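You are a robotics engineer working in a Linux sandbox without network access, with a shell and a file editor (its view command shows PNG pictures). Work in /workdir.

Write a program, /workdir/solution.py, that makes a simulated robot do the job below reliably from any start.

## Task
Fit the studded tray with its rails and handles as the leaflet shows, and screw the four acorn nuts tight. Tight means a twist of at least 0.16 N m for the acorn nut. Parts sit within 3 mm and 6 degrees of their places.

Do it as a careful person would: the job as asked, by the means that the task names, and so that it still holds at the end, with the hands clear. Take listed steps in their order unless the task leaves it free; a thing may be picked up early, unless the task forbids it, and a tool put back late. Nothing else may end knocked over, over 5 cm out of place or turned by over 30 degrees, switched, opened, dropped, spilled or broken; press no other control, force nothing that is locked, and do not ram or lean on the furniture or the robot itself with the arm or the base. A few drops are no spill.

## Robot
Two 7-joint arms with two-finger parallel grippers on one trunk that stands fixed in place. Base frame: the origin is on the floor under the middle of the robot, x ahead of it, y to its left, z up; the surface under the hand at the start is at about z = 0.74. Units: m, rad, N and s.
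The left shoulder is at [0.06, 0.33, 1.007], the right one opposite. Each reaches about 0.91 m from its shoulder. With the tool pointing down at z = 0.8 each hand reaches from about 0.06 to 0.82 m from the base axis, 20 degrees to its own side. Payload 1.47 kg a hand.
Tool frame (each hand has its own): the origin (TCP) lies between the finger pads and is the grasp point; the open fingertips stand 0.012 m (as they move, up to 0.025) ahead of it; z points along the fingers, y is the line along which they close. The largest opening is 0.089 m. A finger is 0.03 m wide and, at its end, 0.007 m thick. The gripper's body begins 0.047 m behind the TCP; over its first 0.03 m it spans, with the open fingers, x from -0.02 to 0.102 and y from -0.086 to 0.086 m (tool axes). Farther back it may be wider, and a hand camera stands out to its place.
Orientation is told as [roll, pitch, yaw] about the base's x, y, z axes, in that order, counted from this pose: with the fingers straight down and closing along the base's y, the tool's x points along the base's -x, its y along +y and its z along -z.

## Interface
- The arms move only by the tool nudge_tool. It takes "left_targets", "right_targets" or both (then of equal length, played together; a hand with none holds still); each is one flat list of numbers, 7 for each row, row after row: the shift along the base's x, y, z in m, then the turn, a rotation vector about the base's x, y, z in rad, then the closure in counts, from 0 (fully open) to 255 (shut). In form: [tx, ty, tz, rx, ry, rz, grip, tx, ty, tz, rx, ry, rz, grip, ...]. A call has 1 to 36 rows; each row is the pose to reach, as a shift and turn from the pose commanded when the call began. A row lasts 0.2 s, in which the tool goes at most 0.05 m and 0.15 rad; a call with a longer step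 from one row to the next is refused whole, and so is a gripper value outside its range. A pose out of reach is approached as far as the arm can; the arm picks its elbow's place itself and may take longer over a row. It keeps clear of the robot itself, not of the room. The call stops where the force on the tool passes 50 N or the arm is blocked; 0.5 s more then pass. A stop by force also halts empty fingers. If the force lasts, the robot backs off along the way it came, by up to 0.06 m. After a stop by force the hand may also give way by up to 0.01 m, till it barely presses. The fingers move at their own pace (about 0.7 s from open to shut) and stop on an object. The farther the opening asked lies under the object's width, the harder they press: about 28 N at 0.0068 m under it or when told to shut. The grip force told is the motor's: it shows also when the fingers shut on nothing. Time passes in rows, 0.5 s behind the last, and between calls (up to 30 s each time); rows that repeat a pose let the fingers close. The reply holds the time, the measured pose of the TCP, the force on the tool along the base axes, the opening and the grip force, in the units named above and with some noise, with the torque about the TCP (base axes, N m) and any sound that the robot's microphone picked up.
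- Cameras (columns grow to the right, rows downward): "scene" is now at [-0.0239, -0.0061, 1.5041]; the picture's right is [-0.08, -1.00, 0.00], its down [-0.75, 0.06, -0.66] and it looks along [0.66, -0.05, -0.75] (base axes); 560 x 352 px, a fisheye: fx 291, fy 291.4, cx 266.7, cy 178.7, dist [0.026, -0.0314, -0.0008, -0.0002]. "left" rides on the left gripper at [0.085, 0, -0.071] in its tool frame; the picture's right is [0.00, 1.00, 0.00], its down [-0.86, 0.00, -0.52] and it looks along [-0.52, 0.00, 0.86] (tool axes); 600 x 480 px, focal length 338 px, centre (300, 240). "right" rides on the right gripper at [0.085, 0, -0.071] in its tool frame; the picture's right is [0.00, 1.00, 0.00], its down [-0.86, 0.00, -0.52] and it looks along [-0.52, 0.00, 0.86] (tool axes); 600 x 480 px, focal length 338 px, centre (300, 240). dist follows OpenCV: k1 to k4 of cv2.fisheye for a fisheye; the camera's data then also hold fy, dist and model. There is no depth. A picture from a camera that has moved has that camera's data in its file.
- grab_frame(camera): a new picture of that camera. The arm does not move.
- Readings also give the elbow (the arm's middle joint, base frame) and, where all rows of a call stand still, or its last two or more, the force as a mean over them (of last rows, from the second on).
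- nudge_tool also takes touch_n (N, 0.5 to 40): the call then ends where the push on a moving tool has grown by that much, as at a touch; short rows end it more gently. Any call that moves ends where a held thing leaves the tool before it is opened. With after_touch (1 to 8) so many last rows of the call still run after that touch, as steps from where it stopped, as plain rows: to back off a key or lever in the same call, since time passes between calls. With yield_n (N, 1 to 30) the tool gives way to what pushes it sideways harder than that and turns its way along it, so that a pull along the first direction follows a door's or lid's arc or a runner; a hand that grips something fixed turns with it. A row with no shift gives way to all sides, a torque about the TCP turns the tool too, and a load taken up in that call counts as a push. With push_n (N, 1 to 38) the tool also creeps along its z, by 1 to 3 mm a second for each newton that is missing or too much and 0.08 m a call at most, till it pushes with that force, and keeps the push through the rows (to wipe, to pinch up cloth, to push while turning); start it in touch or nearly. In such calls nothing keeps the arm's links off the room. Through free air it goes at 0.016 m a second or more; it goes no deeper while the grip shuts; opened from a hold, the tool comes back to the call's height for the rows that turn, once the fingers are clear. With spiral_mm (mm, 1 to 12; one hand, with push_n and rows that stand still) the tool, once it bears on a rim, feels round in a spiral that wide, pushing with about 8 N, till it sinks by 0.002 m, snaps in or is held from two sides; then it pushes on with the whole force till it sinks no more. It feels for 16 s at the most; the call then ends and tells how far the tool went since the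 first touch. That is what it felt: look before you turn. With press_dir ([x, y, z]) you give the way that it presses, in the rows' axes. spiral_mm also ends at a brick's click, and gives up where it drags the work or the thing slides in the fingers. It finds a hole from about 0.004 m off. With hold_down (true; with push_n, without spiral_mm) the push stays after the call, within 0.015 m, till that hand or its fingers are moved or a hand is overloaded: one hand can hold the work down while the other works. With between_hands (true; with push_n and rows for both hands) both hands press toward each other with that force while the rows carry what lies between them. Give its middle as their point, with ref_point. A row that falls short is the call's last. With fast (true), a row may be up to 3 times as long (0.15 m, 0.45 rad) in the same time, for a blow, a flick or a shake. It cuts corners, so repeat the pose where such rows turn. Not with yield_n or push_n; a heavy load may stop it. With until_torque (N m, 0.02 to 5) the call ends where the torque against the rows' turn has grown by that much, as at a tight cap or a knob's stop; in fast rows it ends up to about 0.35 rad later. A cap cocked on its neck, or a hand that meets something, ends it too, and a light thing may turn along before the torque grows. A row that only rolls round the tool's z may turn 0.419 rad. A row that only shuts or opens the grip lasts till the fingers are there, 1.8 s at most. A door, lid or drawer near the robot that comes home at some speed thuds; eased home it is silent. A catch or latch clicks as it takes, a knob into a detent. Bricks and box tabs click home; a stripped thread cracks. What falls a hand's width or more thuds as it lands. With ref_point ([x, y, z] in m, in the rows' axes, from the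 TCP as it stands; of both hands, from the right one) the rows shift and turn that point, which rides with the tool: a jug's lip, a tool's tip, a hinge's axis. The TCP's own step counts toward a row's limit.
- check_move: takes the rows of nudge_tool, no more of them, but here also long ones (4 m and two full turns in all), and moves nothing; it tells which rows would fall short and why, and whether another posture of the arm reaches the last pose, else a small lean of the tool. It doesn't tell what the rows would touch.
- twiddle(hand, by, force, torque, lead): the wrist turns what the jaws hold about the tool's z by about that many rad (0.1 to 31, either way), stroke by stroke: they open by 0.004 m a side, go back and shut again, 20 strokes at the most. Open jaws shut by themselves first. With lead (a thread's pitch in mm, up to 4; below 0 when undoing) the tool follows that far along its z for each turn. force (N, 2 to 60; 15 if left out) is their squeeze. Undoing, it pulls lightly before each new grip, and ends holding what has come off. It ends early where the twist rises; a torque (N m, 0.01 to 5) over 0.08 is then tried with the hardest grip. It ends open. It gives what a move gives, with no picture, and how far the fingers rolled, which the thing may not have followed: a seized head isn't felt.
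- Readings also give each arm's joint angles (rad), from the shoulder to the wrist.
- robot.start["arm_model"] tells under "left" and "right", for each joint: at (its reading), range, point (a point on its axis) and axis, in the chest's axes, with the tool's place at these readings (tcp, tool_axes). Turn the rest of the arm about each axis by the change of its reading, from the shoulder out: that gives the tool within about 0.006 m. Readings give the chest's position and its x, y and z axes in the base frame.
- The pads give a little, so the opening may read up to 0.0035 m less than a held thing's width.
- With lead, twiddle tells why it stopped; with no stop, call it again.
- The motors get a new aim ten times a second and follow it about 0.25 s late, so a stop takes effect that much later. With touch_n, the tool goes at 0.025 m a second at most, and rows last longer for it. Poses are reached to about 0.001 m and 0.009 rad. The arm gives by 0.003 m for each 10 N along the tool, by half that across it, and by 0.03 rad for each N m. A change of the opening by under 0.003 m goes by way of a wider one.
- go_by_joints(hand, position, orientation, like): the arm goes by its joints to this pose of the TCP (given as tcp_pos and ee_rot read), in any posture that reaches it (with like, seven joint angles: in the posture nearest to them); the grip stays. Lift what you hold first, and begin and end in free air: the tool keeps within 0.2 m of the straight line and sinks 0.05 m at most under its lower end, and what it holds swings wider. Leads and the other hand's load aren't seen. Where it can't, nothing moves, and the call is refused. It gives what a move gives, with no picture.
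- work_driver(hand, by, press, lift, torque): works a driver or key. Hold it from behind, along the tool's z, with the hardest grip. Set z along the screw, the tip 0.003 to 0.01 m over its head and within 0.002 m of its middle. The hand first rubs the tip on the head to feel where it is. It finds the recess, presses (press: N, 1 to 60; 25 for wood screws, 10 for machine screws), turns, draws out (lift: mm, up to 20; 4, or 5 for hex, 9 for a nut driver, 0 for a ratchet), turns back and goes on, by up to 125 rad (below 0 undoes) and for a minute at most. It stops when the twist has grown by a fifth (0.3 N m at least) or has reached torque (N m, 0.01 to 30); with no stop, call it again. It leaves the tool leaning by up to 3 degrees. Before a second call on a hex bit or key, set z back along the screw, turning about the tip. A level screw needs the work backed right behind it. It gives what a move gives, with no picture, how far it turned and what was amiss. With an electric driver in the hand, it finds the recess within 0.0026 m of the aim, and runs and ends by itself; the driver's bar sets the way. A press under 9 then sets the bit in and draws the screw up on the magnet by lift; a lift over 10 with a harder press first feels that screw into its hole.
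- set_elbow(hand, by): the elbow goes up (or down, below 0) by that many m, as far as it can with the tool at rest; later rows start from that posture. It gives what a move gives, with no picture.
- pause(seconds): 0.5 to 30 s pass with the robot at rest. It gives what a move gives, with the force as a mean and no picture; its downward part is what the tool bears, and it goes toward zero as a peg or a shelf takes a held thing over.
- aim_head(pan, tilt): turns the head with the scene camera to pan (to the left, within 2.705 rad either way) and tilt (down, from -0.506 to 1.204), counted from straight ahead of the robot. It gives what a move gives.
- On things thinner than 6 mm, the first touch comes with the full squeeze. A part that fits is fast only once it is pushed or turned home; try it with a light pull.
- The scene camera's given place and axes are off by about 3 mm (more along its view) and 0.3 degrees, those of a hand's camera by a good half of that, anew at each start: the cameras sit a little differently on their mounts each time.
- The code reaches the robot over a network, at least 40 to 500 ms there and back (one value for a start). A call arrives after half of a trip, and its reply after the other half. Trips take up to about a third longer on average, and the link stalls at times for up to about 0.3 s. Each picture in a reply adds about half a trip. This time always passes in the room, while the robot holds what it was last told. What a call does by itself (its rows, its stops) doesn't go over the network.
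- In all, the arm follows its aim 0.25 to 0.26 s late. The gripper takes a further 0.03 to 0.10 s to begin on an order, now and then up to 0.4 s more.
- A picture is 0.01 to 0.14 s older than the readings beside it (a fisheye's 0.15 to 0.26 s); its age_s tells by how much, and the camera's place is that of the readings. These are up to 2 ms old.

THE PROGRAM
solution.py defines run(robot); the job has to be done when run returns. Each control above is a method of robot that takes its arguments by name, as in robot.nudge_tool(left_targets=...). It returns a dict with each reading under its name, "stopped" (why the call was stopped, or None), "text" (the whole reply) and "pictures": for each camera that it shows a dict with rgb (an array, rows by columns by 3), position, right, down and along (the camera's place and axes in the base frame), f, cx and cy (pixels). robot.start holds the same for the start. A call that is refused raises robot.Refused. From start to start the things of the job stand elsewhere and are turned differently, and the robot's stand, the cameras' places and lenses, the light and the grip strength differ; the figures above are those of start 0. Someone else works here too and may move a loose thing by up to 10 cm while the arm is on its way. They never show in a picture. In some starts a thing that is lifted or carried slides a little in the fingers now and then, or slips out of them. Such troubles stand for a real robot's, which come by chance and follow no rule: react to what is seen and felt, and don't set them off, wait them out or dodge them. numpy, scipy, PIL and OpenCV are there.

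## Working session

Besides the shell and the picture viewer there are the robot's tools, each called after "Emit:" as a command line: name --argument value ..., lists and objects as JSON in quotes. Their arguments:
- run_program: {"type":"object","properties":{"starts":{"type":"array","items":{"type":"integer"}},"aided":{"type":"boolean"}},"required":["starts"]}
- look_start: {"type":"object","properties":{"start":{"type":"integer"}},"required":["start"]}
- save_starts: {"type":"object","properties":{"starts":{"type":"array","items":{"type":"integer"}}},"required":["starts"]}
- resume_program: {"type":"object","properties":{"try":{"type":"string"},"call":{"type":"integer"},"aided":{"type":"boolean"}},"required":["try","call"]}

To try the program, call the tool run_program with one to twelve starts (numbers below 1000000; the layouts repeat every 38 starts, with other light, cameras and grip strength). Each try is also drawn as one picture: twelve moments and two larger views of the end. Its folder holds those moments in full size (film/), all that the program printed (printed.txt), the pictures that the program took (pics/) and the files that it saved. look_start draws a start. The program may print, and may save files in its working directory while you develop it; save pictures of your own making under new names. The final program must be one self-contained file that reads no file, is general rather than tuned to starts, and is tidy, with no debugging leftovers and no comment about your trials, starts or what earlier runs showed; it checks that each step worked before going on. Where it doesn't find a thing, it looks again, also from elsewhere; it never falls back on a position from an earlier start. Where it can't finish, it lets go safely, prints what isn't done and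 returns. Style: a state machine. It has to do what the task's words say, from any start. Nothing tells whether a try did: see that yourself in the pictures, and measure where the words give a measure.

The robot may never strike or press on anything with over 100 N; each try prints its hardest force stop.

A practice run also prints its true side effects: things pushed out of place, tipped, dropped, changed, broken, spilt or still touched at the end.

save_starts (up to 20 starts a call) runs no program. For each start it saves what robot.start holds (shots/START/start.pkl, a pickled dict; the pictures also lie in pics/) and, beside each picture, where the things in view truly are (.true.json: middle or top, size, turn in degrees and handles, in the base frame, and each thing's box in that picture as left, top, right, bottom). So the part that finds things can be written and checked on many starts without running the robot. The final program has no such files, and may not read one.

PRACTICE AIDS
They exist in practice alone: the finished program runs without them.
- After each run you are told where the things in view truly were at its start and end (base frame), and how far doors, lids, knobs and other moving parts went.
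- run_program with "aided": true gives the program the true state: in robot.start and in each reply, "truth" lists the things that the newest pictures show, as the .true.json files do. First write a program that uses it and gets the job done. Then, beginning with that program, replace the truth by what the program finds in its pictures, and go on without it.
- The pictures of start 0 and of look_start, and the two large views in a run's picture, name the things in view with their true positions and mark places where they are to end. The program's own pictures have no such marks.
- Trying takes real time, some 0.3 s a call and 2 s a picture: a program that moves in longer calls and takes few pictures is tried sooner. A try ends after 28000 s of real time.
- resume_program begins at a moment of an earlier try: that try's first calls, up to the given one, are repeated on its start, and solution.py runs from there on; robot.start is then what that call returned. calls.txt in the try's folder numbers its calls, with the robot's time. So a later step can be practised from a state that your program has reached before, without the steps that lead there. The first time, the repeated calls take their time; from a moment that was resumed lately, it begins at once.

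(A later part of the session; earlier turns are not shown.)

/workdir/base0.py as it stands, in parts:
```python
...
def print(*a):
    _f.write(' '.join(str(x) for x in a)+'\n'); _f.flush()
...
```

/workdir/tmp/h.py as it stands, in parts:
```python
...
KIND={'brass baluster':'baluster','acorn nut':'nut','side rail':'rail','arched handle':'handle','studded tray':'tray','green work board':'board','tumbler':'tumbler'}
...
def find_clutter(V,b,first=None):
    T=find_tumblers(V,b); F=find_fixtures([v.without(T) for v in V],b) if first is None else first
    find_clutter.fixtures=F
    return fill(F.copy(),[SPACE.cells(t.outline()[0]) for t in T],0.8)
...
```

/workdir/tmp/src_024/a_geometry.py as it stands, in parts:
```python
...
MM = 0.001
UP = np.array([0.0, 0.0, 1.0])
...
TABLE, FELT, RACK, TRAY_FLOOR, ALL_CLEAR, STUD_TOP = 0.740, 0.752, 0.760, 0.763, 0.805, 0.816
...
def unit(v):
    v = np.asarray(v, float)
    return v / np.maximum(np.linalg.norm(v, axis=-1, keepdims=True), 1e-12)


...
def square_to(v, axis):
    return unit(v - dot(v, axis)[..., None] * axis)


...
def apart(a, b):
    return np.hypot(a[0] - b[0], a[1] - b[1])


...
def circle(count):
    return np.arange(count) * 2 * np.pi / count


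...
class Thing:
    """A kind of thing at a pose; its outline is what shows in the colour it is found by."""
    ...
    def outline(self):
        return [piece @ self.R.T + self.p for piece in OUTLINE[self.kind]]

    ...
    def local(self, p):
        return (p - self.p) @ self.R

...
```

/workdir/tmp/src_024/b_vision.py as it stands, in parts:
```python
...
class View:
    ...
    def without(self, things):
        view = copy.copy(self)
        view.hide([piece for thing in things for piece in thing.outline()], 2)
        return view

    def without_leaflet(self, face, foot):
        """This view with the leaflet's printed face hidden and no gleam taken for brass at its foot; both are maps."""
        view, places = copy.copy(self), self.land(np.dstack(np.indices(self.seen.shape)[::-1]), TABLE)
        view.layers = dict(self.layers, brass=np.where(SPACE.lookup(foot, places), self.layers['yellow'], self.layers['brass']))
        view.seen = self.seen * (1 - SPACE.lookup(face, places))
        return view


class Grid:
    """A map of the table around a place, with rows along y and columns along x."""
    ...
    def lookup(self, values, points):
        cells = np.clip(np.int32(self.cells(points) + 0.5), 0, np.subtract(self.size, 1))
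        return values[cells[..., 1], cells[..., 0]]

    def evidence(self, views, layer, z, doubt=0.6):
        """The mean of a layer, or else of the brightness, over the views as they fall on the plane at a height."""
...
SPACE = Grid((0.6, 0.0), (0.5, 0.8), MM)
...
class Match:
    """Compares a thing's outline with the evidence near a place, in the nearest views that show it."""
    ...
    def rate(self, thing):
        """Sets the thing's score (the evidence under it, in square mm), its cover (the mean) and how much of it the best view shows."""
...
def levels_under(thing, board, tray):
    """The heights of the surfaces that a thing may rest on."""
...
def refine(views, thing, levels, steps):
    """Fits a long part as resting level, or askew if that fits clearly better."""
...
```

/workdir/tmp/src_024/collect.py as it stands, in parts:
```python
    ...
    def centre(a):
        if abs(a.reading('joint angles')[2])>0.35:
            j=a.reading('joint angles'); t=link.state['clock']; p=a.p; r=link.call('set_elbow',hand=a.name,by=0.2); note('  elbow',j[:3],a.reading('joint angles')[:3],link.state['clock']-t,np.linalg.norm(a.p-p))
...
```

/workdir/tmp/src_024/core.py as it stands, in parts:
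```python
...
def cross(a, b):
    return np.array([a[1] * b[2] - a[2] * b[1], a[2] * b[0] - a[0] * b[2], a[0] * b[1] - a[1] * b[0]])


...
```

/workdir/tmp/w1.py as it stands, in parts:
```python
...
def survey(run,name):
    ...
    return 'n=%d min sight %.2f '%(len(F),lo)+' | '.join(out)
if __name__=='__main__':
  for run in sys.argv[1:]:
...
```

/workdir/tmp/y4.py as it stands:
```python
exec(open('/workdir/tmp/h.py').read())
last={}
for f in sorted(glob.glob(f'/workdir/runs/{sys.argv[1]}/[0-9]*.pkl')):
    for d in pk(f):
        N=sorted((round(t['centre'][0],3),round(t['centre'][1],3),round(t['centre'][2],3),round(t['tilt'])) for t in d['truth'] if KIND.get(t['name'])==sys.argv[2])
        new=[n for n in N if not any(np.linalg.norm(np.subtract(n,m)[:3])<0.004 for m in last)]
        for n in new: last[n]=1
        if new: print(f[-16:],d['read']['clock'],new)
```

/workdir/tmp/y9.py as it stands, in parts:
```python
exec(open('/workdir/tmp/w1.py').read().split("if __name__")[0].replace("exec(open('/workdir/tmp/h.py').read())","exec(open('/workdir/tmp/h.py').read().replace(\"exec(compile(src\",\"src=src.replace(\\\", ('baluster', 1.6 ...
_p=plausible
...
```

View /workdir/tmp/v1.png

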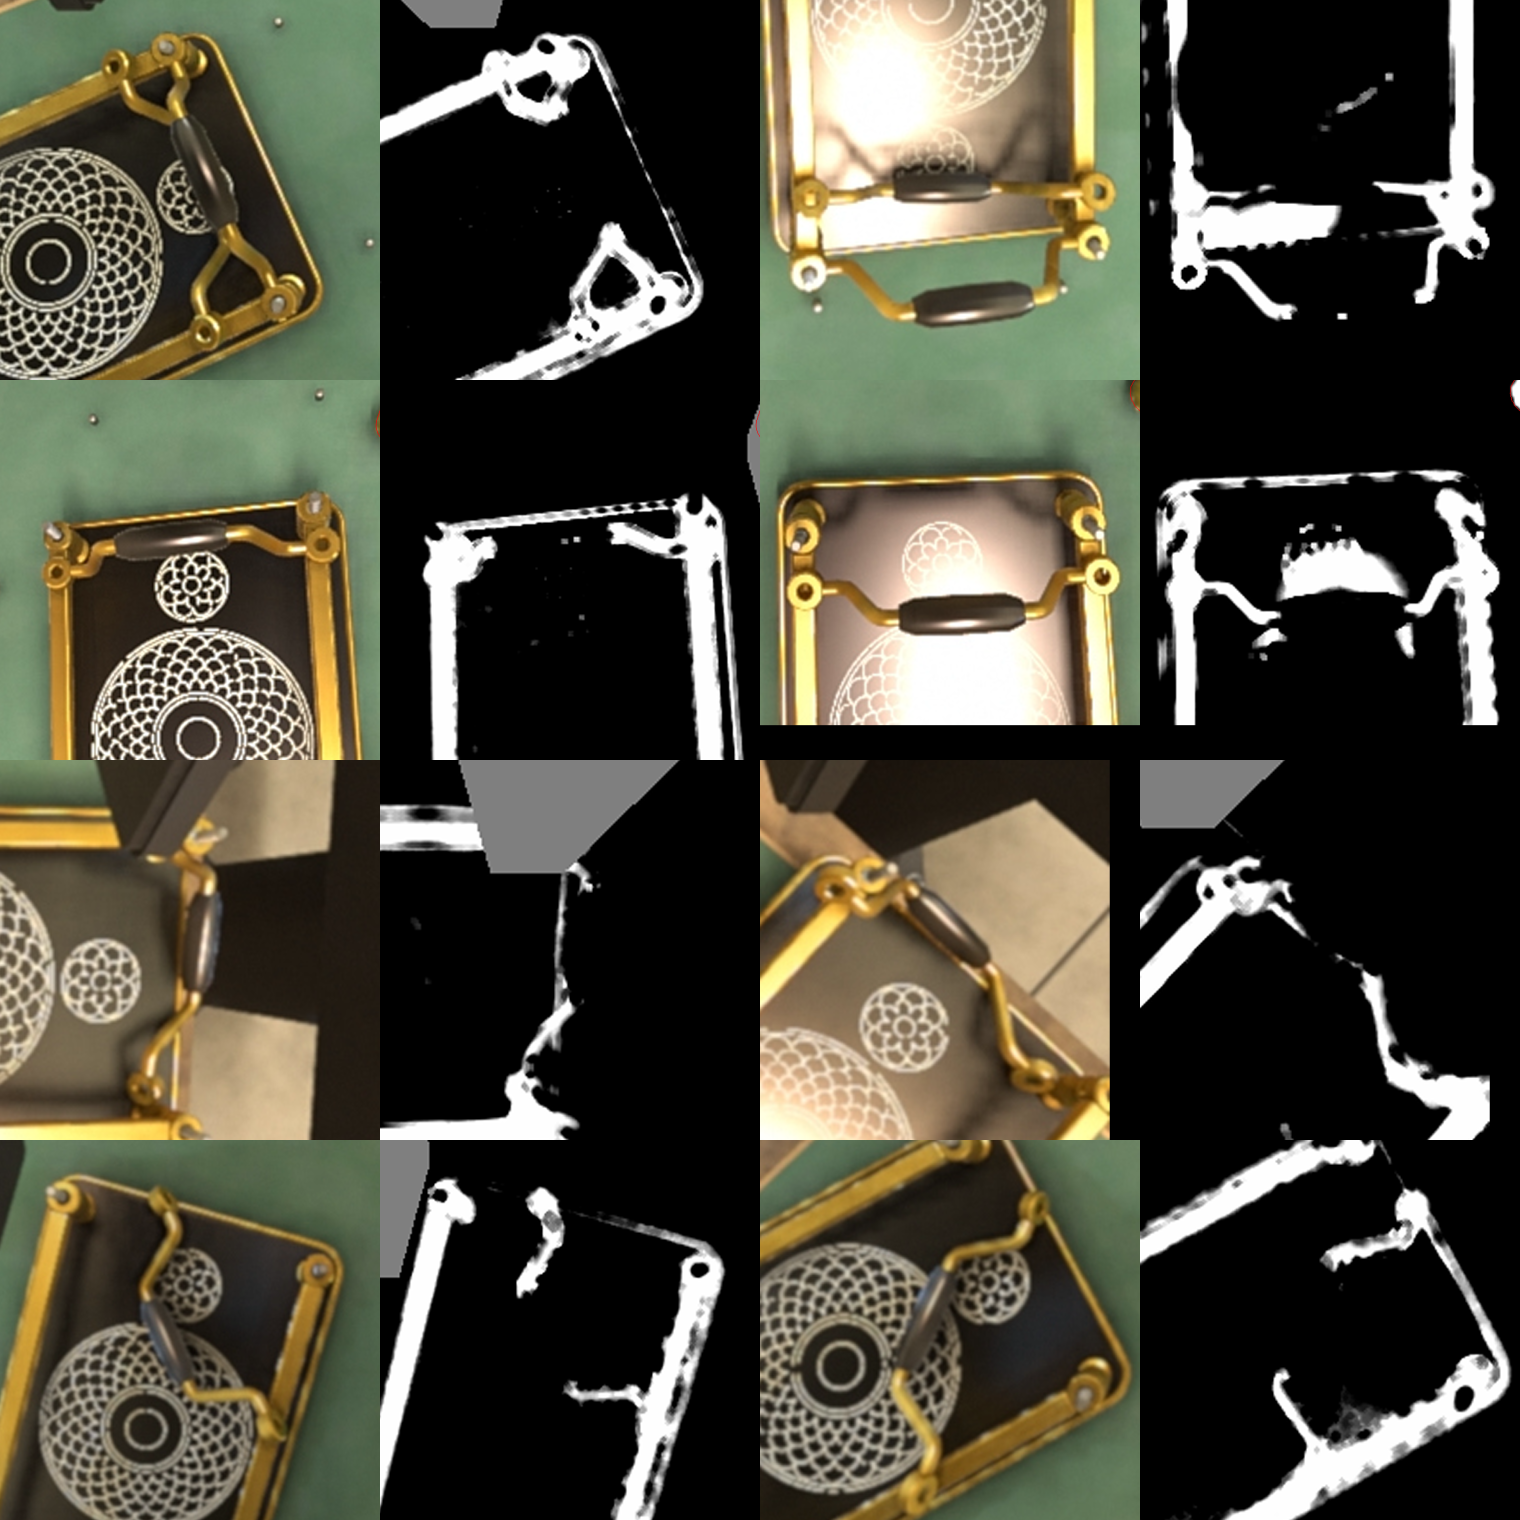

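View /workdir/tmp/v2.png

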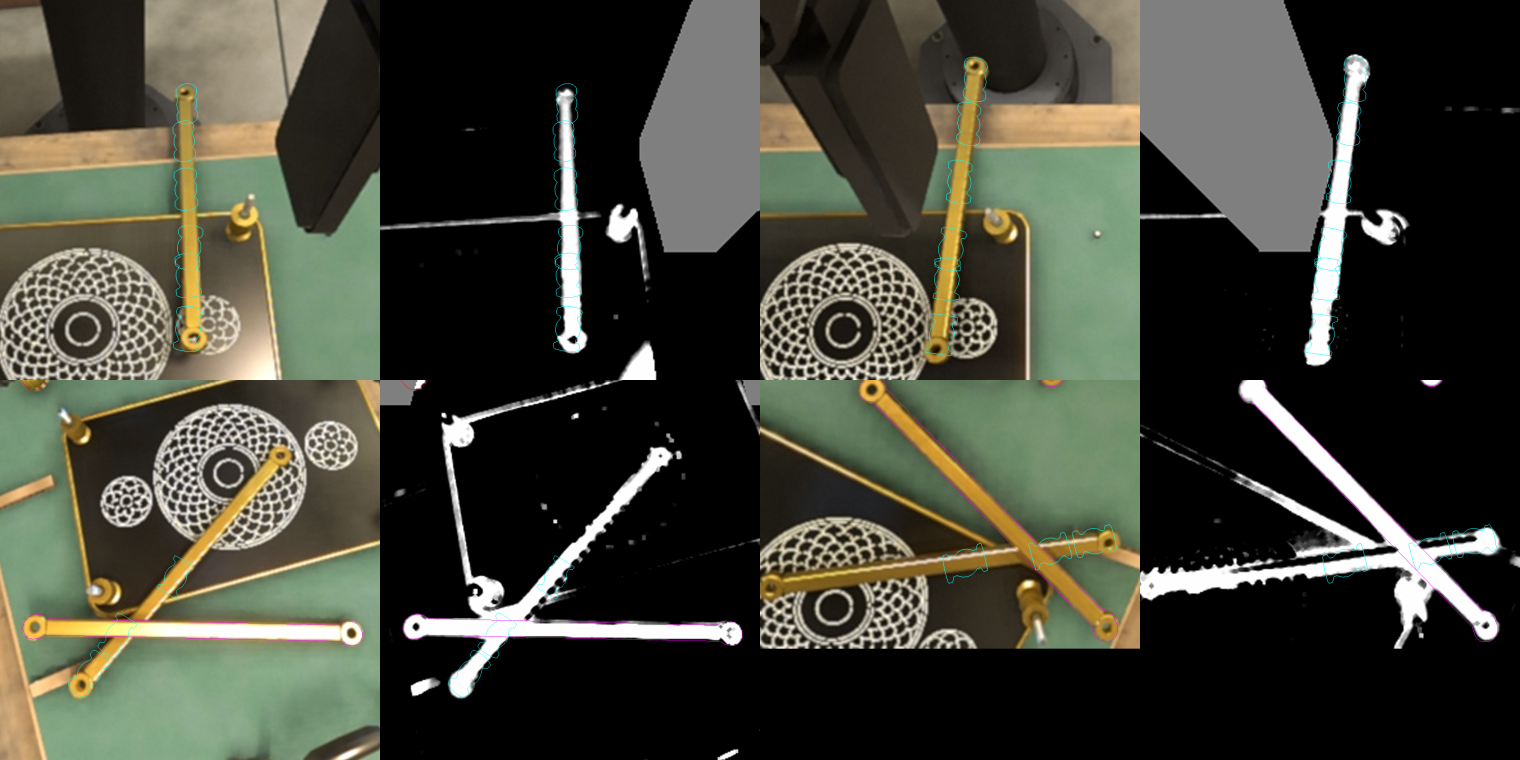

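```bash
cd /workdir; ls -d runs/0{16,17,18,19,20,21,22,23}_* | wc -l; for d in runs/0{16,17,18,19,20,21,22,23}_*; do f=$d/log.txt; [ -f $f ] || continue; awk -v d=$(basename $d) '/^== /{st=$2} /^  seen /{k=$2} /^== carry/{n++} /^!!!! (carry|slide_on|start_nut|set_down)/{ if ($0 ~ /left the|slid/) s=s" "k"("$2")" } END{print d, n, s}' $f; done | awk '{print}' | column -c 200
```

```text
42bash: column: command not found
```

```bash
cd /workdir; for d in runs/0{16,17,18,19,20,21,22,23}_*; do f=$d/log.txt; [ -f $f ] || continue; awk -v d=$(basename $d) '/^== /{st=$2} /^  seen /{k=$2} /^== carry/{n++} /^!!!! (carry|slide_on|start_nut|set_down)/{ if ($0 ~ /left the|slid/) s=s" "k"("$2 ($0 ~ /has slid/ ? " slid":"") ")" } END{print d, n, s}' $f; done | paste - - | cut -c1-220
```

```text
016_start22  	017_start0 9  rail(slide_on) rail(slide_on)
017_start13 12 	017_start30 26  handle(slide_on) handle(slide_on)
018_start0  	018_start2  
018_start4  	018_start5  
019_start2  	019_start5  
020_start0 13 	020_start1 16 
020_start13 12 	020_start22 16 
020_start30 15 	020_start8 34  handle(carry) nut(carry)
021_start44 16 	021_start46 13 
021_start47 13 	021_start48 13 
021_start50 19  nut(carry) nut(carry)	021_start52 9  baluster(carry) baluster(carry) rail(carry)
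021_start53 13  baluster(carry)	021_start57 15 
021_start58 7  rail(carry)	021_start64 12 
021_start70 14 	021_start74 13 
022_start53 18  handle(carry slid) nut(carry) nut(carry)	022_start70 14 
023_start11 15  handle(carry)	023_start16 13  baluster(carry) nut(carry)
023_start18 14 	023_start21 12 
023_start24 13  handle(carry)	023_start25 12 
023_start3 18  nut(carry)	023_start44 6  rail(carry)
023_start50 17  baluster(carry) baluster(carry)	023_start58  
023_start7 15  baluster(carry) baluster(carry) nut(carry)	023_start74 17 
```

```bash
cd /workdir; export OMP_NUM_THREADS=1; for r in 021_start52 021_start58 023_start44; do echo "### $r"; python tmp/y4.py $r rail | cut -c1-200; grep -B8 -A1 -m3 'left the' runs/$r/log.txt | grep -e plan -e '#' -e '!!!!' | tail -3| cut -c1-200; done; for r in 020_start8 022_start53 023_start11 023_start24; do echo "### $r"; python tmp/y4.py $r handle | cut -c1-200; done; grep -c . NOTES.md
```

```text
### 021_start52
2/001_survey.pkl 22.2 [(0.783, -0.07, 0.764, 0), (0.827, -0.07, 0.764, 0)]
/027_inspect.pkl 760.2 [(0.772, -0.256, 0.756, 0)]
t52/029_held.pkl 793.0 [(0.667, -0.083, 0.835, 0)]
/030_confirm.pkl 807.4 [(0.667, -0.085, 0.795, 0)]
2/033_survey.pkl 862.1 [(0.865, -0.07, 0.744, 180)]
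  plan right 1.11 gap 0.0255 lean [-0.3  0. ] held [-8.   0.  21.5] seat 2 [ 0.6353 -0.2011  0.777 ] 0
   #211 nudge 450.0000 r [0.6172, -0.1558, 0.8665] F [0.4, 0.0, -0.1] T [0.01, 0.06, -0.01] w 0.0069 stopped in row 21 (right hand): the held thing left the tool; the comm  
!!!! carry the right arm was stopped: stopped in row 21 (right hand): the held thing left the tool; the commanded pose is now the measured one
### 021_start58
8/001_survey.pkl 22.1 [(0.785, 0.028, 0.764, 0), (0.829, 0.029, 0.764, 0)]
8/020_survey.pkl 433.8 [(0.782, 0.034, 0.764, 90)]
/023_inspect.pkl 545.1 [(0.511, 0.187, 0.756, 0)]
t58/025_held.pkl 575.5 [(0.565, 0.024, 0.838, 0)]
/026_confirm.pkl 589.5 [(0.565, 0.022, 0.795, 0)]
  plan left 2.97 gap 0.0210 lean [ 0.   -0.45] held [ 0.   0.  21.5] seat None [0.5105 0.1865 0.759 ] 22
   #217 nudge 419.8000 l [0.7235, 0.0589, 0.8836] F [0.8, 0.2, -0.1] T [-0.02, 0.01, -0.06] w 0.0008 stopped in row 9 (left hand): the held thing left the tool; the comman EXTRA {'heard': 'thud'} [0.7
!!!! carry the left arm was stopped: stopped in row 9 (left hand): the held thing left the tool; the commanded pose is now the measured one
### 023_start44
4/001_survey.pkl 21.6 [(0.737, 0.047, 0.764, 0), (0.781, 0.047, 0.764, 0)]
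t44/021_held.pkl 772.3 [(0.594, 0.097, 0.835, 0)]
/022_confirm.pkl 811.8 [(0.591, 0.098, 0.795, 0)]
4/025_survey.pkl 895.5 [(0.807, 0.045, 0.749, 47)]
  plan left 2.42 gap 0.0210 lean [ 0.   -0.45] held [-4.   0.  21.5] seat None [0.581 0.175 0.759] 22
   #323 nudge 873.1000 l [0.7715, 0.0413, 0.8548] F [0.2, 0.0, 0.9] T [0.0, 0.02, 0.01] w 0.0009 stopped in row 3 (left hand): the held thing left the tool; the comman  
!!!! carry the left arm was stopped: stopped in row 3 (left hand): the held thing left the tool; the commanded pose is now the measured one
### 020_start8
8/001_survey.pkl 22.3 [(0.498, 0.294, 0.777, 0), (0.66, -0.182, 0.748, 92)]
/028_inspect.pkl 586.8 [(0.438, -0.12, 0.76, 92)]
/030_inspect.pkl 619.1 [(0.432, -0.116, 0.76, 92)]
8/050_survey.pkl 999.1 [(0.438, -0.14, 0.759, 85)]
rt8/053_held.pkl 1116.2 [(0.572, 0.078, 0.856, 0)]
/054_confirm.pkl 1148.5 [(0.57, 0.075, 0.824, 0)]
rt8/057_held.pkl 1195.5 [(0.333, 0.1, 0.856, 1)]
/058_confirm.pkl 1211.8 [(0.331, 0.099, 0.824, 0)]
8/081_survey.pkl 2148.4 [(0.321, 0.097, 0.824, 0), (0.558, 0.068, 0.824, 0)]
/089_confirm.pkl 2598.5 [(0.315, 0.098, 0.815, 2), (0.553, 0.07, 0.824, 2)]
### 022_start53
3/001_survey.pkl 21.9 [(0.406, -0.155, 0.777, 0), (0.406, 0.227, 0.777, 0)]
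t53/029_held.pkl 748.1 [(0.299, 0.003, 0.855, 8)]
3/030_survey.pkl 771.3 [(0.408, 0.232, 0.777, 0)]
t53/033_held.pkl 907.3 [(0.538, 0.019, 0.857, 1)]
/034_confirm.pkl 922.4 [(0.538, 0.018, 0.824, 0)]
/038_confirm.pkl 988.6 [(0.299, 0.004, 0.824, 0)]
/063_confirm.pkl 2733.9 [(0.295, 0.003, 0.824, 0), (0.535, 0.014, 0.824, 0)]
### 023_start11
1/001_survey.pkl 21.2 [(0.305, 0.12, 0.777, 0), (0.435, -0.11, 0.777, 0)]
t11/031_held.pkl 948.5 [(0.436, -0.038, 0.856, 5)]
/032_confirm.pkl 981.9 [(0.435, -0.039, 0.824, 0)]
t11/035_held.pkl 1051.3 [(0.435, 0.199, 0.857, 0)]
/036_confirm.pkl 1068.6 [(0.436, 0.2, 0.824, 0)]
/042_confirm.pkl 1516.0 [(0.431, -0.04, 0.824, 0)]
/078_confirm.pkl 2888.5 [(0.44, 0.2, 0.824, 0)]
### 023_start24
4/001_survey.pkl 21.9 [(0.481, -0.232, 0.772, 5), (0.525, 0.294, 0.777, 0)]
4/028_survey.pkl 766.2 [(0.529, 0.295, 0.777, 0)]
t24/031_held.pkl 947.9 [(0.473, 0.246, 0.855, 1)]
/032_confirm.pkl 970.9 [(0.473, 0.246, 0.824, 0)]
t24/035_held.pkl 1034.6 [(0.472, 0.008, 0.856, 2)]
/036_confirm.pkl 1058.6 [(0.472, 0.007, 0.824, 0)]
/042_confirm.pkl 1509.2 [(0.467, 0.007, 0.824, 0)]
/046_confirm.pkl 1922.8 [(0.477, 0.248, 0.824, 0)]
/050_confirm.pkl 2331.9 [(0.462, 0.01, 0.824, 0)]
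20
```

```bash
cd /workdir; sed -n '383,501p' runs/024_start29/log.txt | grep -v -e kept -e 'found nut' -e '== choose' | cut -c1-190 | awk '!/  press/ || ++n%4==1'
```

```text
!!!! carry dropped
== recover 1453.2000 left
== survey 1455.6000 left
  board 0.6440 [ 0.524 -0.016  0.752]
  tray 3 3 106 35 shift 7.13 err 0.7 0.3 0.0 tilt 0
  found handle 92 0.46 [ 0.4848 -0.1886  0.7609] err -0.2 0.4 0.2 tilt 92
== inspect 1517.3000 right
  seen handle 92 0.71 [ 0.4855 -0.1882  0.7609] err 0.4 0.7 0.2 tilt 92 moved 0.8 3
  plan right 2.44 gap 0.0160 lean [ 0.     -1.5708] held [-78.    0.   18.5] seat None [ 0.442  -0.2268  0.7609] 92
== pick 1555.5000 right
  hover 0.66 0.69 1.00 [-1.     -0.0053 -0.0002] pose [ 0.082  0.367  0.218  1.995 -0.154  0.801  0.389] ease 0.96
  gripped 0.0079 shift [ 0.1295  0.     -0.6017] [ 0.2 -0.9  0.5] 26.9
== carry 1568.2000 right
== set_down 1574.0000 right
  set down [-0.0147 -0.1502 -0.122 ] 0.0079
== inspect 1578.5000 right
  seen handle 92 0.70 [ 0.4424 -0.2257  0.7609] err 0.5 -0.2 0.2 tilt 92 moved 1.3 3
  plan right 1.65 gap 0.0235 lean [0.  1.6] held [  0.     -38.2837  18.8817] seat 6 [0.4916 0.1152 0.803 ] 0
== pick 1585.7000 right
  hover 0.71 0.74 0.99 [-0.4321 -0.2516  0.0014] pose [-0.031  0.119  0.321  2.363 -0.072  0.667 -1.756] ease 0.69
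  gripped 0.0154 shift [ 0.3174 -0.     -0.7965] [-0.1  0.1  0.4] 26.3
== carry 1600.6000 right
  held -0.27 0.58 fit [-7.4402  3.25   -7.0502] true (array([-8.0388,  1.7272, -1.6914]), 6) 0.0155 [-0.3 -1.  -1.1] [-0.033  0.745  0.499  1.993  1.728  1.171  1.955]
!!!! carry the handle has slid in the fingers
== recover 1614.9000 right
== carry 1614.9000 right
== set_down 1628.6000 right
  set down [-0.6056 -0.628   0.0246] 0.0155
== survey 1633.1000 right
  board 0.6323 [ 0.525 -0.021  0.752]
  tray 3 3 121 31 shift 2.91 err 0.4 0.4 0.0 tilt 0
  found handle 92 0.32 [ 0.446  -0.2335  0.7609] err 0.1 0.1 0.2 tilt 92
  found handle 156 0.66 [0.4881 0.0997 0.8053] err 0.1 0.1 -0.9 tilt 157
== inspect 1690.1000 left
  seen handle 92 0.75 [ 0.4463 -0.2333  0.7609] err 0.4 0.3 0.2 tilt 92 moved 0.4 3
  plan left 1.72 gap 0.0235 lean [ 0.  -1.6] held [ 0.     38.2837 18.8817] seat 6 [0.4914 0.1153 0.803 ] 0
== pick 1724.4000 left
  hover 0.73 0.73 1.00 [0. 0. 0.] pose [ 0.915  0.93  -0.002  1.068  0.009  1.143 -0.127] ease 0.53
  gripped 0.0160 shift [0.1924 0.     0.2304] [-0.4  0.3  0.6] 26.5
== carry 1736.8000 left
  held 0.53 0.76 fit [-0.1835 -2.75   -0.1698] true (array([ 0.0765, -1.2309,  1.1525]), 3) 0.0158 [ 0.7  1.  -1.3] [ 0.021  0.567 -0.168  2.206  1.534  1.714  1.939]
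== slide_on 1749.1000 left
  press 42 sank 8.0 over 19.2 [0.1 0.9] [-2.1  2.8  3.1]
  press 36 sank 0.9 over 13.5 [0.9 0.3] [0.2 0.3 2.4]
  press 18 sank -0.6 over 11.7 [0.1 1.5] [ 3.3 -3.2  1.5]
!!!! slide_on the handle does not go onto its stud
== recover 1775.3000 left
== carry 1775.3000 left
== set_down 1788.0000 left
  set down [ 0.1378  1.2367 -1.1541] 0.0156
== survey 1792.4000 left
  board 0.6336 [ 0.526 -0.018  0.752]
  tray 3 3 108 28 shift 4.22 err 0.4 -0.2 0.0 tilt 0
  found handle 92 0.39 [ 0.4467 -0.2327  0.7609] err 0.8 -0.1 0.2 tilt 92
== inspect 1852.2000 right
  seen handle 92 0.70 [ 0.4471 -0.2321  0.7609] err 1.3 0.5 0.2 tilt 92 moved 0.8 3
  plan right 1.99 gap 0.0235 lean [0.  1.6] held [ -4.     -38.2837  18.8817] seat 6 [0.4911 0.1157 0.803 ] 0
== pick 1890.0000 right
  hover 0.73 0.73 0.97 [0. 0. 0.] pose [ 0.475  0.127 -0.194  2.347  0.031  0.675 -1.843] ease 0.70
  gripped 0.0155 shift [-0.202  -0.      0.1057] [-0.4  0.4  0.3] 26.8
== carry 1901.9000 right
  held 0.74 0.76 fit [ 0.1778 -0.5     0.1758] true (array([ 2.4837,  1.1886, -1.4389]), 3) 0.0155 [-0.5  1.  -1. ] [ 0.433  0.649 -0.03   2.032  1.925  1.449  2.005]
== slide_on 1915.9000 right
  press 42 sank 7.0 over 20.0 [0.7 1.5] [1.7 2.  2.9]
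  press 36 sank 8.9 over 4.4 [0.5 0.7] [0.7 0.9 0. ]
== confirm 1934.5000 right
  tray 0 2 79 17 shift 0.75 err -0.2 -0.4 0.0 tilt 0
  tray 3 5 195 54 shift 0.72 err -0.0 -0.5 0.0 tilt 0
  confirm handle 6 0.52 err 0.5 0.4 0.0 tilt 0 empty [-0.82]
!!!! choose no loose handle is in sight
```

```bash
cd /workdir; sed -n '330,398p' runs/024_start33/log.txt | grep -v -e kept -e 'found nut' -e '== choose' | cut -c1-190 | awk '!/  press/ || ++n%4==1'; echo; sed -n '454,467p' runs/024_start37/log.txt | grep -v -e kept -e 'found nut' -e '== choose' | cut -c1-190; grep -B9 'did not get' runs/024_start52/log.txt | grep -e seen -e plan -e gripped -e '!!!!' | cut -c1-190
```

```text
!!!! carry dropped
== recover 1282.0000 left
== survey 1284.4000 left
  board 0.6136 [0.618 0.138 0.752]
  tray 3 3 121 31 shift 6.49 err -0.1 -0.7 0.0 tilt 0
  found handle 0 0.54 [ 0.5845 -0.0606  0.756 ] err -0.5 -0.6 0.0 tilt 0
== confirm 1342.5000 right
  tray 0 2 66 21 shift 0.44 err -0.3 -0.4 0.0 tilt 0
  confirm handle 7 -0.37 err 3.1 -23.6 0.0 tilt 0 empty [-0.58]
!!!! confirm the handle is not on its seat
== recover 1364.3000 right
== survey 1364.3000 right
  board 0.6186 [0.617 0.137 0.752]
  tray 3 3 118 29 shift 4.59 err -0.1 -0.7 0.0 tilt 0
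  found handle 0 0.51 [ 0.5846 -0.0606  0.756 ] err -0.4 -0.6 0.0 tilt 0
  found handle 0 0.57 [0.5886 0.0513 0.8033] err -0.4 0.2 0.3 tilt 0
== inspect 1422.9000 left
  seen handle 0 0.68 [ 0.5853 -0.0606  0.756 ] err 0.3 -0.6 0.0 tilt 0 moved 0.7 3
  plan left 3.21 gap 0.0235 lean [0. 0.] held [ 0.   0.  55.3] seat 6 [0.5838 0.2672 0.803 ] 0
== pick 1467.4000 left
  hover 0.62 0.65 1.00 [0.  0.5 0. ] pose [ 0.428  0.775  0.314  1.299 -0.246  1.103  0.771] ease 1.00
  gripped 0.0153 shift [-0.52   0.    -0.672] [-0.1  0.   0.4] 25.0
== carry 1479.8000 left
  held 0.56 0.57 fit [ 0.6183 -0.      0.4245] true (array([ 0.3923, -0.2621,  0.0977]), 0) 0.0153 [ 0.3 -0.2 -1. ] [-0.112  0.276  0.244  1.927 -0.082  0.948  0.208]
== slide_on 1485.8000 left
  press 42 sank 19.9 over 7.5 [ 0.2 -0.1] [-0.4  0.1 -1.4]
== confirm 1495.7000 left
  tray 0 2 85 26 shift 0.27 err -0.2 -0.9 0.0 tilt 0
  confirm handle 6 0.57 err -0.2 -0.8 0.0 tilt 0 empty [-0.36]
== inspect 1499.7000 left
  seen handle 0 0.59 [0.5889 0.0506 0.8033] err -0.2 -0.5 0.3 tilt 0 moved 0.8 3
!!!! inspect the handle is not where it was
== recover 1509.3000 left
== survey 1509.3000 left
  board 0.6308 [0.615 0.136 0.752]
  tray 3 3 116 28 shift 6.78 err 0.0 -0.7 0.0 tilt 0
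!!!! choose no loose handle is in sight

!!!! confirm the handle is not on its seat
== recover 1708.0000 right
== survey 1708.0000 right
  board 0.6368 [0.511 0.064 0.752]
  tray 3 3 96 31 shift 7.61 err 0.8 0.7 0.0 tilt 0
  found handle 12 0.19 [0.7701 0.2858 0.7732] err 195.3 260.8 -30.2 tilt 0
!!!! choose no hand can get at a handle
  seen rail 90 0.77 [ 0.6598 -0.2136  0.7627] err 0.8 0.4 -1.3 tilt 140 moved 1.4 3
  plan right -1.97 gap 0.0160 lean [ 0.     -1.5708] held [-38.   0.  20.] seat None [ 0.7765 -0.249   0.7672] 50
  gripped 0.0139 shift [ 0.4107 -0.     -0.1061] [ 0.4 -0.5 -0.2] 27.7
!!!! pick the fingers did not get the rail
  seen rail 90 0.79 [ 0.6587 -0.214   0.7622] err -0.3 0.0 -1.8 tilt 140 moved 1.1 3
  plan right -1.90 gap 0.0160 lean [ 0.     -1.5708] held [-38.   0.  20.] seat None [ 0.7765 -0.249   0.7672] 50
  gripped 0.0138 shift [ 0.7066 -0.     -0.5616] [ 0.  -0.3  0.7] 27.8
!!!! pick the fingers did not get the rail
```

```bash
cd /workdir; export OMP_NUM_THREADS=1; cat tmp/sub.py; cat > tmp/s1.py <<'E'
exec(open('/workdir/tmp/w1.py').read().split("if __name__")[0])
def skeleton(thing):
    points = []
    for piece in thing.outline():
        ends = piece[:len(piece) // 2].mean(0), piece[len(piece) // 2:].mean(0)
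        points += list(np.linspace(*ends, 3 + 2 * int(apart(*ends) / 0.02))[1::2])
    return np.array(points)

def sift(views, grid, free, kind, count):
    """Tries a long part in all attitudes with two of its points on brass, and returns the poses that show the most of it."""
    heights = np.arange(TABLE, 0.852, 0.004)
    volume = np.dstack([cv2.blur(grid.evidence(views, 'brass', z), (2, 2)) for z in heights])
    rows, columns, levels = np.nonzero((volume > 0.2) & free[..., None])
    spots = np.float32(np.column_stack([grid.points()[rows, columns, :2], heights[levels]]))
    volume = cv2.dilate(volume, np.ones((2, 2)))
    (reach, height), rolls = {'rail': ((0.1, 0), 1), 'handle': ((0.045, 0.018), 24)}[kind]
    a, b = spots[np.random.randint(len(spots), size=(2, 10 ** 6))]
    fitting = np.flatnonzero((abs(np.linalg.norm(b - a, axis=1) - 2 * reach) < 2 * MM) & (abs(b - a)[:, 2] < reach))[:12000]
    x = np.repeat(unit(b - a)[fitting], rolls, axis=0)
    roll = np.resize(circle(rolls), len(x))[:, None]
    z = square_to(UP, x) * np.cos(roll) + np.cross(x, square_to(UP, x)) * np.sin(roll)
    p = np.repeat((a + b)[fitting] / 2, rolls, axis=0) - height * z
    bones = skeleton(Thing(kind, 0 * UP))
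    cells = []
    for along, _, up in bones:
        q = p + along * x + up * z
        cells.append(np.int32(np.ravel_multi_index(np.int32(np.column_stack([grid.cells(q)[:, ::-1], (q[:, 2] - TABLE) / 0.004]) + 0.5).T, volume.shape, 'clip')))
    cells = np.array(cells); volume[..., [0, -1]] = -1
    found = []
    print('   spots', len(spots), 'pairs', len(fitting), 'bones', len(bones))
    while len(found) < count:
        scores = volume.ravel()[cells].mean(axis=0); k = scores.argmax()
        if scores[k] <= 0: break
        found.append(Thing(kind, p[k], np.column_stack([x[k], np.cross(z[k], x[k]), z[k]]))); found[-1].score = scores[k]
        for row, column, level in zip(*np.unravel_index(cells[:, k], volume.shape)):
            near = volume[max(row - 5, 0):row + 6, max(column - 5, 0):column + 6]
            near[:] = np.minimum(near, 0)
    return found
def prepared(run,name):
    V,b,*_=survey(run,'001'); find_clutter(V,b); FX=find_clutter.fixtures
    V,b,tr,known,truth=survey(run,name); clutter=find_clutter(V,b,FX)
    grid = Grid(b.p + [0.02, 0, 0], (0.28, 0.52), 2 * MM)
    free = (SPACE.lookup(clutter, grid.points()) < FELT) & (b.local(grid.points())[..., 0] > -0.24)
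    face, foot = (cv2.dilate(np.uint8(clutter > 0.83), np.ones((81, reach))) for reach in (45, 91))
    views = [view.without(known + [Thing('lip', tr.p, tr.R)]).without_leaflet(face, foot) for view in V]
    return views,grid,free,b,tr,known,truth
def err(f,truth):
    T=[t for t in truth if KIND.get(t['name'])==f.kind]; t=min(T,key=lambda t:np.linalg.norm(centre(f)-t['centre']))
    return 'err %s tilt %.0f/%.0f'%(np.round((centre(f)-t['centre'])*1000,1),np.degrees(f.tilt),t['tilt'])
if __name__=='__main__':
  for spec in sys.argv[1:]:
    run,name,kind=spec.split(':'); views,grid,free,b,tr,known,truth=prepared(run,name); t0=time.time()
    G=sift(views,grid,free,kind,5); print(spec,'%.1fs'%(time.time()-t0))
    for g in G:
        s=g.score; t0=time.time(); f=refine(views,g,levels_under(g,b,tr),(3,1.5,0.7)); barrel=Thing('barrel',f.p,f.R)
        print('  %.2f'%s,err(g,truth),'-> cover %.2f sight %.2f score %.0f barrel %.2f'%(f.cover,f.in_sight,f.score,Match(views,barrel,0.01).rate(barrel).cover),err(f,truth),'%.1fs'%(time.time()-t0),flush=True)
E
python tmp/s1.py 024_start29:067:handle 024_start33:056:handle 024_start37:063:handle 024_start52:065:handle > tmp/o1.txt 2>&1 & python tmp/s1.py 024_start58:036:rail 024_start44:024:rail 024_start28:027:rail 023_start44:025:rail 021_start52:033:rail > tmp/o2.txt 2>&1; wait; cat tmp/o1.txt tmp/o2.txt
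```

```text
def sub(f,a,b):
    f='/workdir/src/'+f; s=open(f).read(); assert s.count(a)==1,(f,s.count(a),a); open(f,'w').write(s.replace(a,b))
   spots 6876 pairs 7671 bones 10
024_start29:067:handle 3.0s
  0.56 err [-1.   2.5 -1.6] tilt 150/157 -> cover 0.54 sight 0.96 score 2818 barrel 0.97 err [ 0.4 -0.1 -1.2] tilt 156/157 1.6s
  0.27 err [ 283.8 -314.5  -17. ] tilt 131/157 -> cover 0.17 sight 0.69 score 107 barrel 0.09 err [ 281.8 -307.8  -10.2] tilt 136/157 0.5s
  0.19 err [ -42.1 -420.2  -24.1] tilt 15/157 -> cover -0.02 sight 1.00 score -107 barrel -0.69 err [ -28.6 -435.6  -12. ] tilt 49/157 1.8s
  0.17 err [ 271.8 -293.5   -5. ] tilt 131/157 -> cover 0.47 sight 0.63 score 208 barrel 0.27 err [ 277.  -297.    -4.2] tilt 140/157 0.7s
  0.02 err [ 287.1 -306.6   -0.3] tilt 25/157 -> cover 0.43 sight 0.35 score 202 barrel 0.00 err [ 282.8 -301.5    3.4] tilt 23/157 0.8s
   spots 5259 pairs 7649 bones 10
024_start33:056:handle 2.9s
  0.60 err [3.9 2.  1. ] tilt 8/0 -> cover 0.47 sight 0.56 score 2732 barrel 0.95 err [-0.3 -0.1  0.4] tilt 2/0 2.9s
  0.16 err [-94.2 -42.3 -37.3] tilt 25/0 -> cover 0.24 sight 1.00 score 1149 barrel -0.83 err [-90.2 -29.7 -31.4] tilt 29/0 2.1s
  0.13 err [ 109.  -382.5  -17.9] tilt 45/0 -> cover 0.00 sight 0.00 score 0 barrel -0.63 err [  67.5 -342.3  -89.2] tilt 89/0 1.2s
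  0.04 err [ 205.  -112.6  -15.5] tilt 33/0 -> cover 0.34 sight 1.00 score 1511 barrel -0.58 err [ 247.5 -105.2  -83.9] tilt 134/0 1.9s
  0.04 err [ 114.4 -300.   -21.4] tilt 30/0 -> cover -0.36 sight 1.00 score -1147 barrel 0.24 err [ 142.3 -349.8  -75.8] tilt 116/0 1.6s
   spots 6607 pairs 12000 bones 10
024_start37:063:handle 3.3s
  0.39 err [9.4 3.4 0.9] tilt 134/117 -> cover 0.38 sight 0.50 score 1549 barrel 0.86 err [ 1.1  1.2 -2. ] tilt 119/117 2.0s
  0.27 err [ -84.9 -261.5  -61.1] tilt 15/0 -> cover 0.16 sight 1.00 score 648 barrel -0.93 err [ 117.2 -302.4  -32.9] tilt 92/117 2.4s
  0.11 err [10.  17.4  2.4] tilt 150/117 -> cover 0.33 sight 0.51 score 1219 barrel 0.85 err [ 1.3  1.  -3.8] tilt 114/117 2.7s
  0.06 err [ 103.9 -223.4  -10.1] tilt 16/117 -> cover -0.08 sight 1.00 score -540 barrel -0.33 err [  80.9 -263.5  -12. ] tilt 75/117 2.4s
  0.05 err [ 8.4  7.9 -3.1] tilt 135/117 -> cover 0.39 sight 0.50 score 1577 barrel 0.87 err [ 1.4  1.2 -1.4] tilt 119/117 2.7s
   spots 7451 pairs 1048 bones 10
024_start52:065:handle 1.9s
  0.53 err [ 2.3  3.6 -1.5] tilt 119/114 -> cover 0.48 sight 1.00 score 3022 barrel 0.95 err [-0.3 -0.3 -1. ] tilt 113/114 1.3s
  0.48 err [ 373.3 -104.1  -33.6] tilt 36/0 -> cover 0.46 sight 0.62 score 509 barrel 0.80 err [ 367.2 -100.7  -34.3] tilt 39/0 0.8s
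  0.25 err [364.8 -91.9 -28.5] tilt 146/0 -> cover 0.40 sight 0.98 score 444 barrel 0.72 err [363.4 -86.1 -23. ] tilt 146/0 0.2s
  0.16 err [  33.5 -182.1  -55. ] tilt 2/0 -> cover 0.03 sight 1.00 score 245 barrel -0.84 err [  24.5 -167.8  -63.7] tilt 69/0 1.6s
  0.16 err [339.4 -39.7  -7.7] tilt 41/0 -> cover 0.47 sight 0.57 score 435 barrel 0.77 err [340.4 -42.3  -7.3] tilt 39/0 0.7s
   spots 17716 pairs 6389 bones 14
024_start58:036:rail 3.0s
  0.82 err [ 4.5  5.  -0. ] tilt 5/9 -> cover 0.61 sight 1.00 score 17821 barrel -0.15 err [-0.3 -1.4 -2.9] tilt 4/9 0.9s
  0.82 err [0.5 1.  1. ] tilt 10/10 -> cover 0.56 sight 1.00 score 14920 barrel -0.21 err [-0.   0.8 -0.4] tilt 10/10 1.8s
  0.35 err [ 140.5 -258.    38. ] tilt 27/9 -> cover 0.00 sight 0.00 score 0 barrel -0.65 err [ 165.  -215.8  -15.3] tilt 90/9 0.7s
  0.04 err [-0.5 -7.   2. ] tilt 3/9 -> cover 0.62 sight 1.00 score 17853 barrel -0.15 err [ 0.1 -1.  -3.6] tilt 3/9 0.8s
  0.00 err [11.5  0.   3. ] tilt 9/10 -> cover 0.56 sight 1.00 score 14575 barrel -0.21 err [-0.2  0.6 -0.6] tilt 10/10 1.9s
   spots 19163 pairs 4325 bones 14
024_start44:024:rail 2.4s
  0.89 err [ 9.5 -2.  -2. ] tilt 7/8 -> cover 0.74 sight 1.00 score 21351 barrel 0.12 err [ 1.2 -1.4 -0.5] tilt 6/8 1.2s
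  0.62 err [7.5 3.  3. ] tilt 1/0 -> cover 0.36 sight 1.00 score 10693 barrel 0.64 err [ 1.7 -1.3  0. ] tilt 0/0 1.0s
  0.52 err [199.5  96.   24. ] tilt 25/8 -> cover 0.35 sight 0.19 score 99 barrel 0.75 err [207.   81.1  18.7] tilt 27/8 1.7s
  0.09 err [-20.5   5.  -16. ] tilt 1/8 -> cover 0.75 sight 1.00 score 20983 barrel 0.12 err [ 1.3 -1.9  0.1] tilt 6/8 1.2s
  0.05 err [ 4.5 -5.  -3. ] tilt 2/0 -> cover 0.39 sight 1.00 score 11997 barrel 0.64 err [ 2.4 -1.1  0. ] tilt 0/0 0.8s
   spots 25471 pairs 7820 bones 14
024_start28:027:rail 2.4s
  0.93 err [ 0.  5. -4.] tilt 2/0 -> cover 0.94 sight 1.00 score 19100 barrel 0.15 err [-2.6  0.5  0. ] tilt 0/0 0.8s
  0.82 err [-4. -4.  9.] tilt 2/33 -> cover 0.94 sight 1.00 score 17253 barrel 0.17 err [-2.8  0.4  0. ] tilt 0/0 0.7s
  0.06 err [-1.  8. -1.] tilt 1/33 -> cover 0.95 sight 1.00 score 18195 barrel 0.18 err [-2.9  0.7  0. ] tilt 0/0 1.0s
  0.06 err [-5. -6. -2.] tilt 1/0 -> cover 0.95 sight 1.00 score 18868 barrel 0.19 err [-3.   0.9  0. ] tilt 0/0 0.9s
   spots 15573 pairs 3229 bones 14
023_start44:025:rail 3.5s
  0.64 err [2.5 2.5 1. ] tilt 3/47 -> cover 0.37 sight 1.00 score 6008 barrel -0.98 err [-1.6 -1.6  6.3] tilt 90/47 1.2s
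  0.25 err [-3.5  7.5 -9. ] tilt 1/0 -> cover 0.48 sight 0.07 score 338 barrel 0.12 err [ 2.1  0.8 -3. ] tilt 2/0 0.6s
  0.23 err [ -8.5 -12.5  19. ] tilt 2/47 -> cover 0.36 sight 1.00 score 5508 barrel -0.38 err [-3.2 -0.9 10.5] tilt 90/47 0.7s
  0.08 err [-21.5  23.5  79. ] tilt 7/47 -> cover -0.93 sight 1.00 score -1261 barrel -0.89 err [110.5  23.5  -4.3] tilt 89/0 1.1s
  0.06 err [  9.5  18.5 -37. ] tilt 3/0 -> cover -0.11 sight 0.37 score -619 barrel -0.98 err [  9.3  14.6 -31.3] tilt 90/0 0.9s
   spots 17257 pairs 9099 bones 14
021_start52:033:rail 3.0s
  0.89 err [ 2.5 -4.   0. ] tilt 0/180 -> cover 0.76 sight 1.00 score 29111 barrel -0.63 err [-1.   0.6  0. ] tilt 0/180 0.6s
  0.64 err [-10.5   5.   18. ] tilt 1/180 -> cover 0.76 sight 1.00 score 26805 barrel -0.63 err [-0.8  0.7  0. ] tilt 0/180 0.8s
  0.41 err [  46.5 -176.    60. ] tilt 24/180 -> cover 0.13 sight 1.00 score 169 barrel -0.62 err [  17.  -138.3   20.1] tilt 35/180 0.4s
  0.16 err [ 38.5 157.   54. ] tilt 30/180 -> cover 0.25 sight 0.78 score 392 barrel -0.88 err [ 30.1 143.2  59.5] tilt 42/180 0.6s
  0.07 err [5.5 8.  2. ] tilt 1/180 -> cover 0.76 sight 1.00 score 29086 barrel -0.64 err [-0.8  0.2  0. ] tilt 0/180 0.6s
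```

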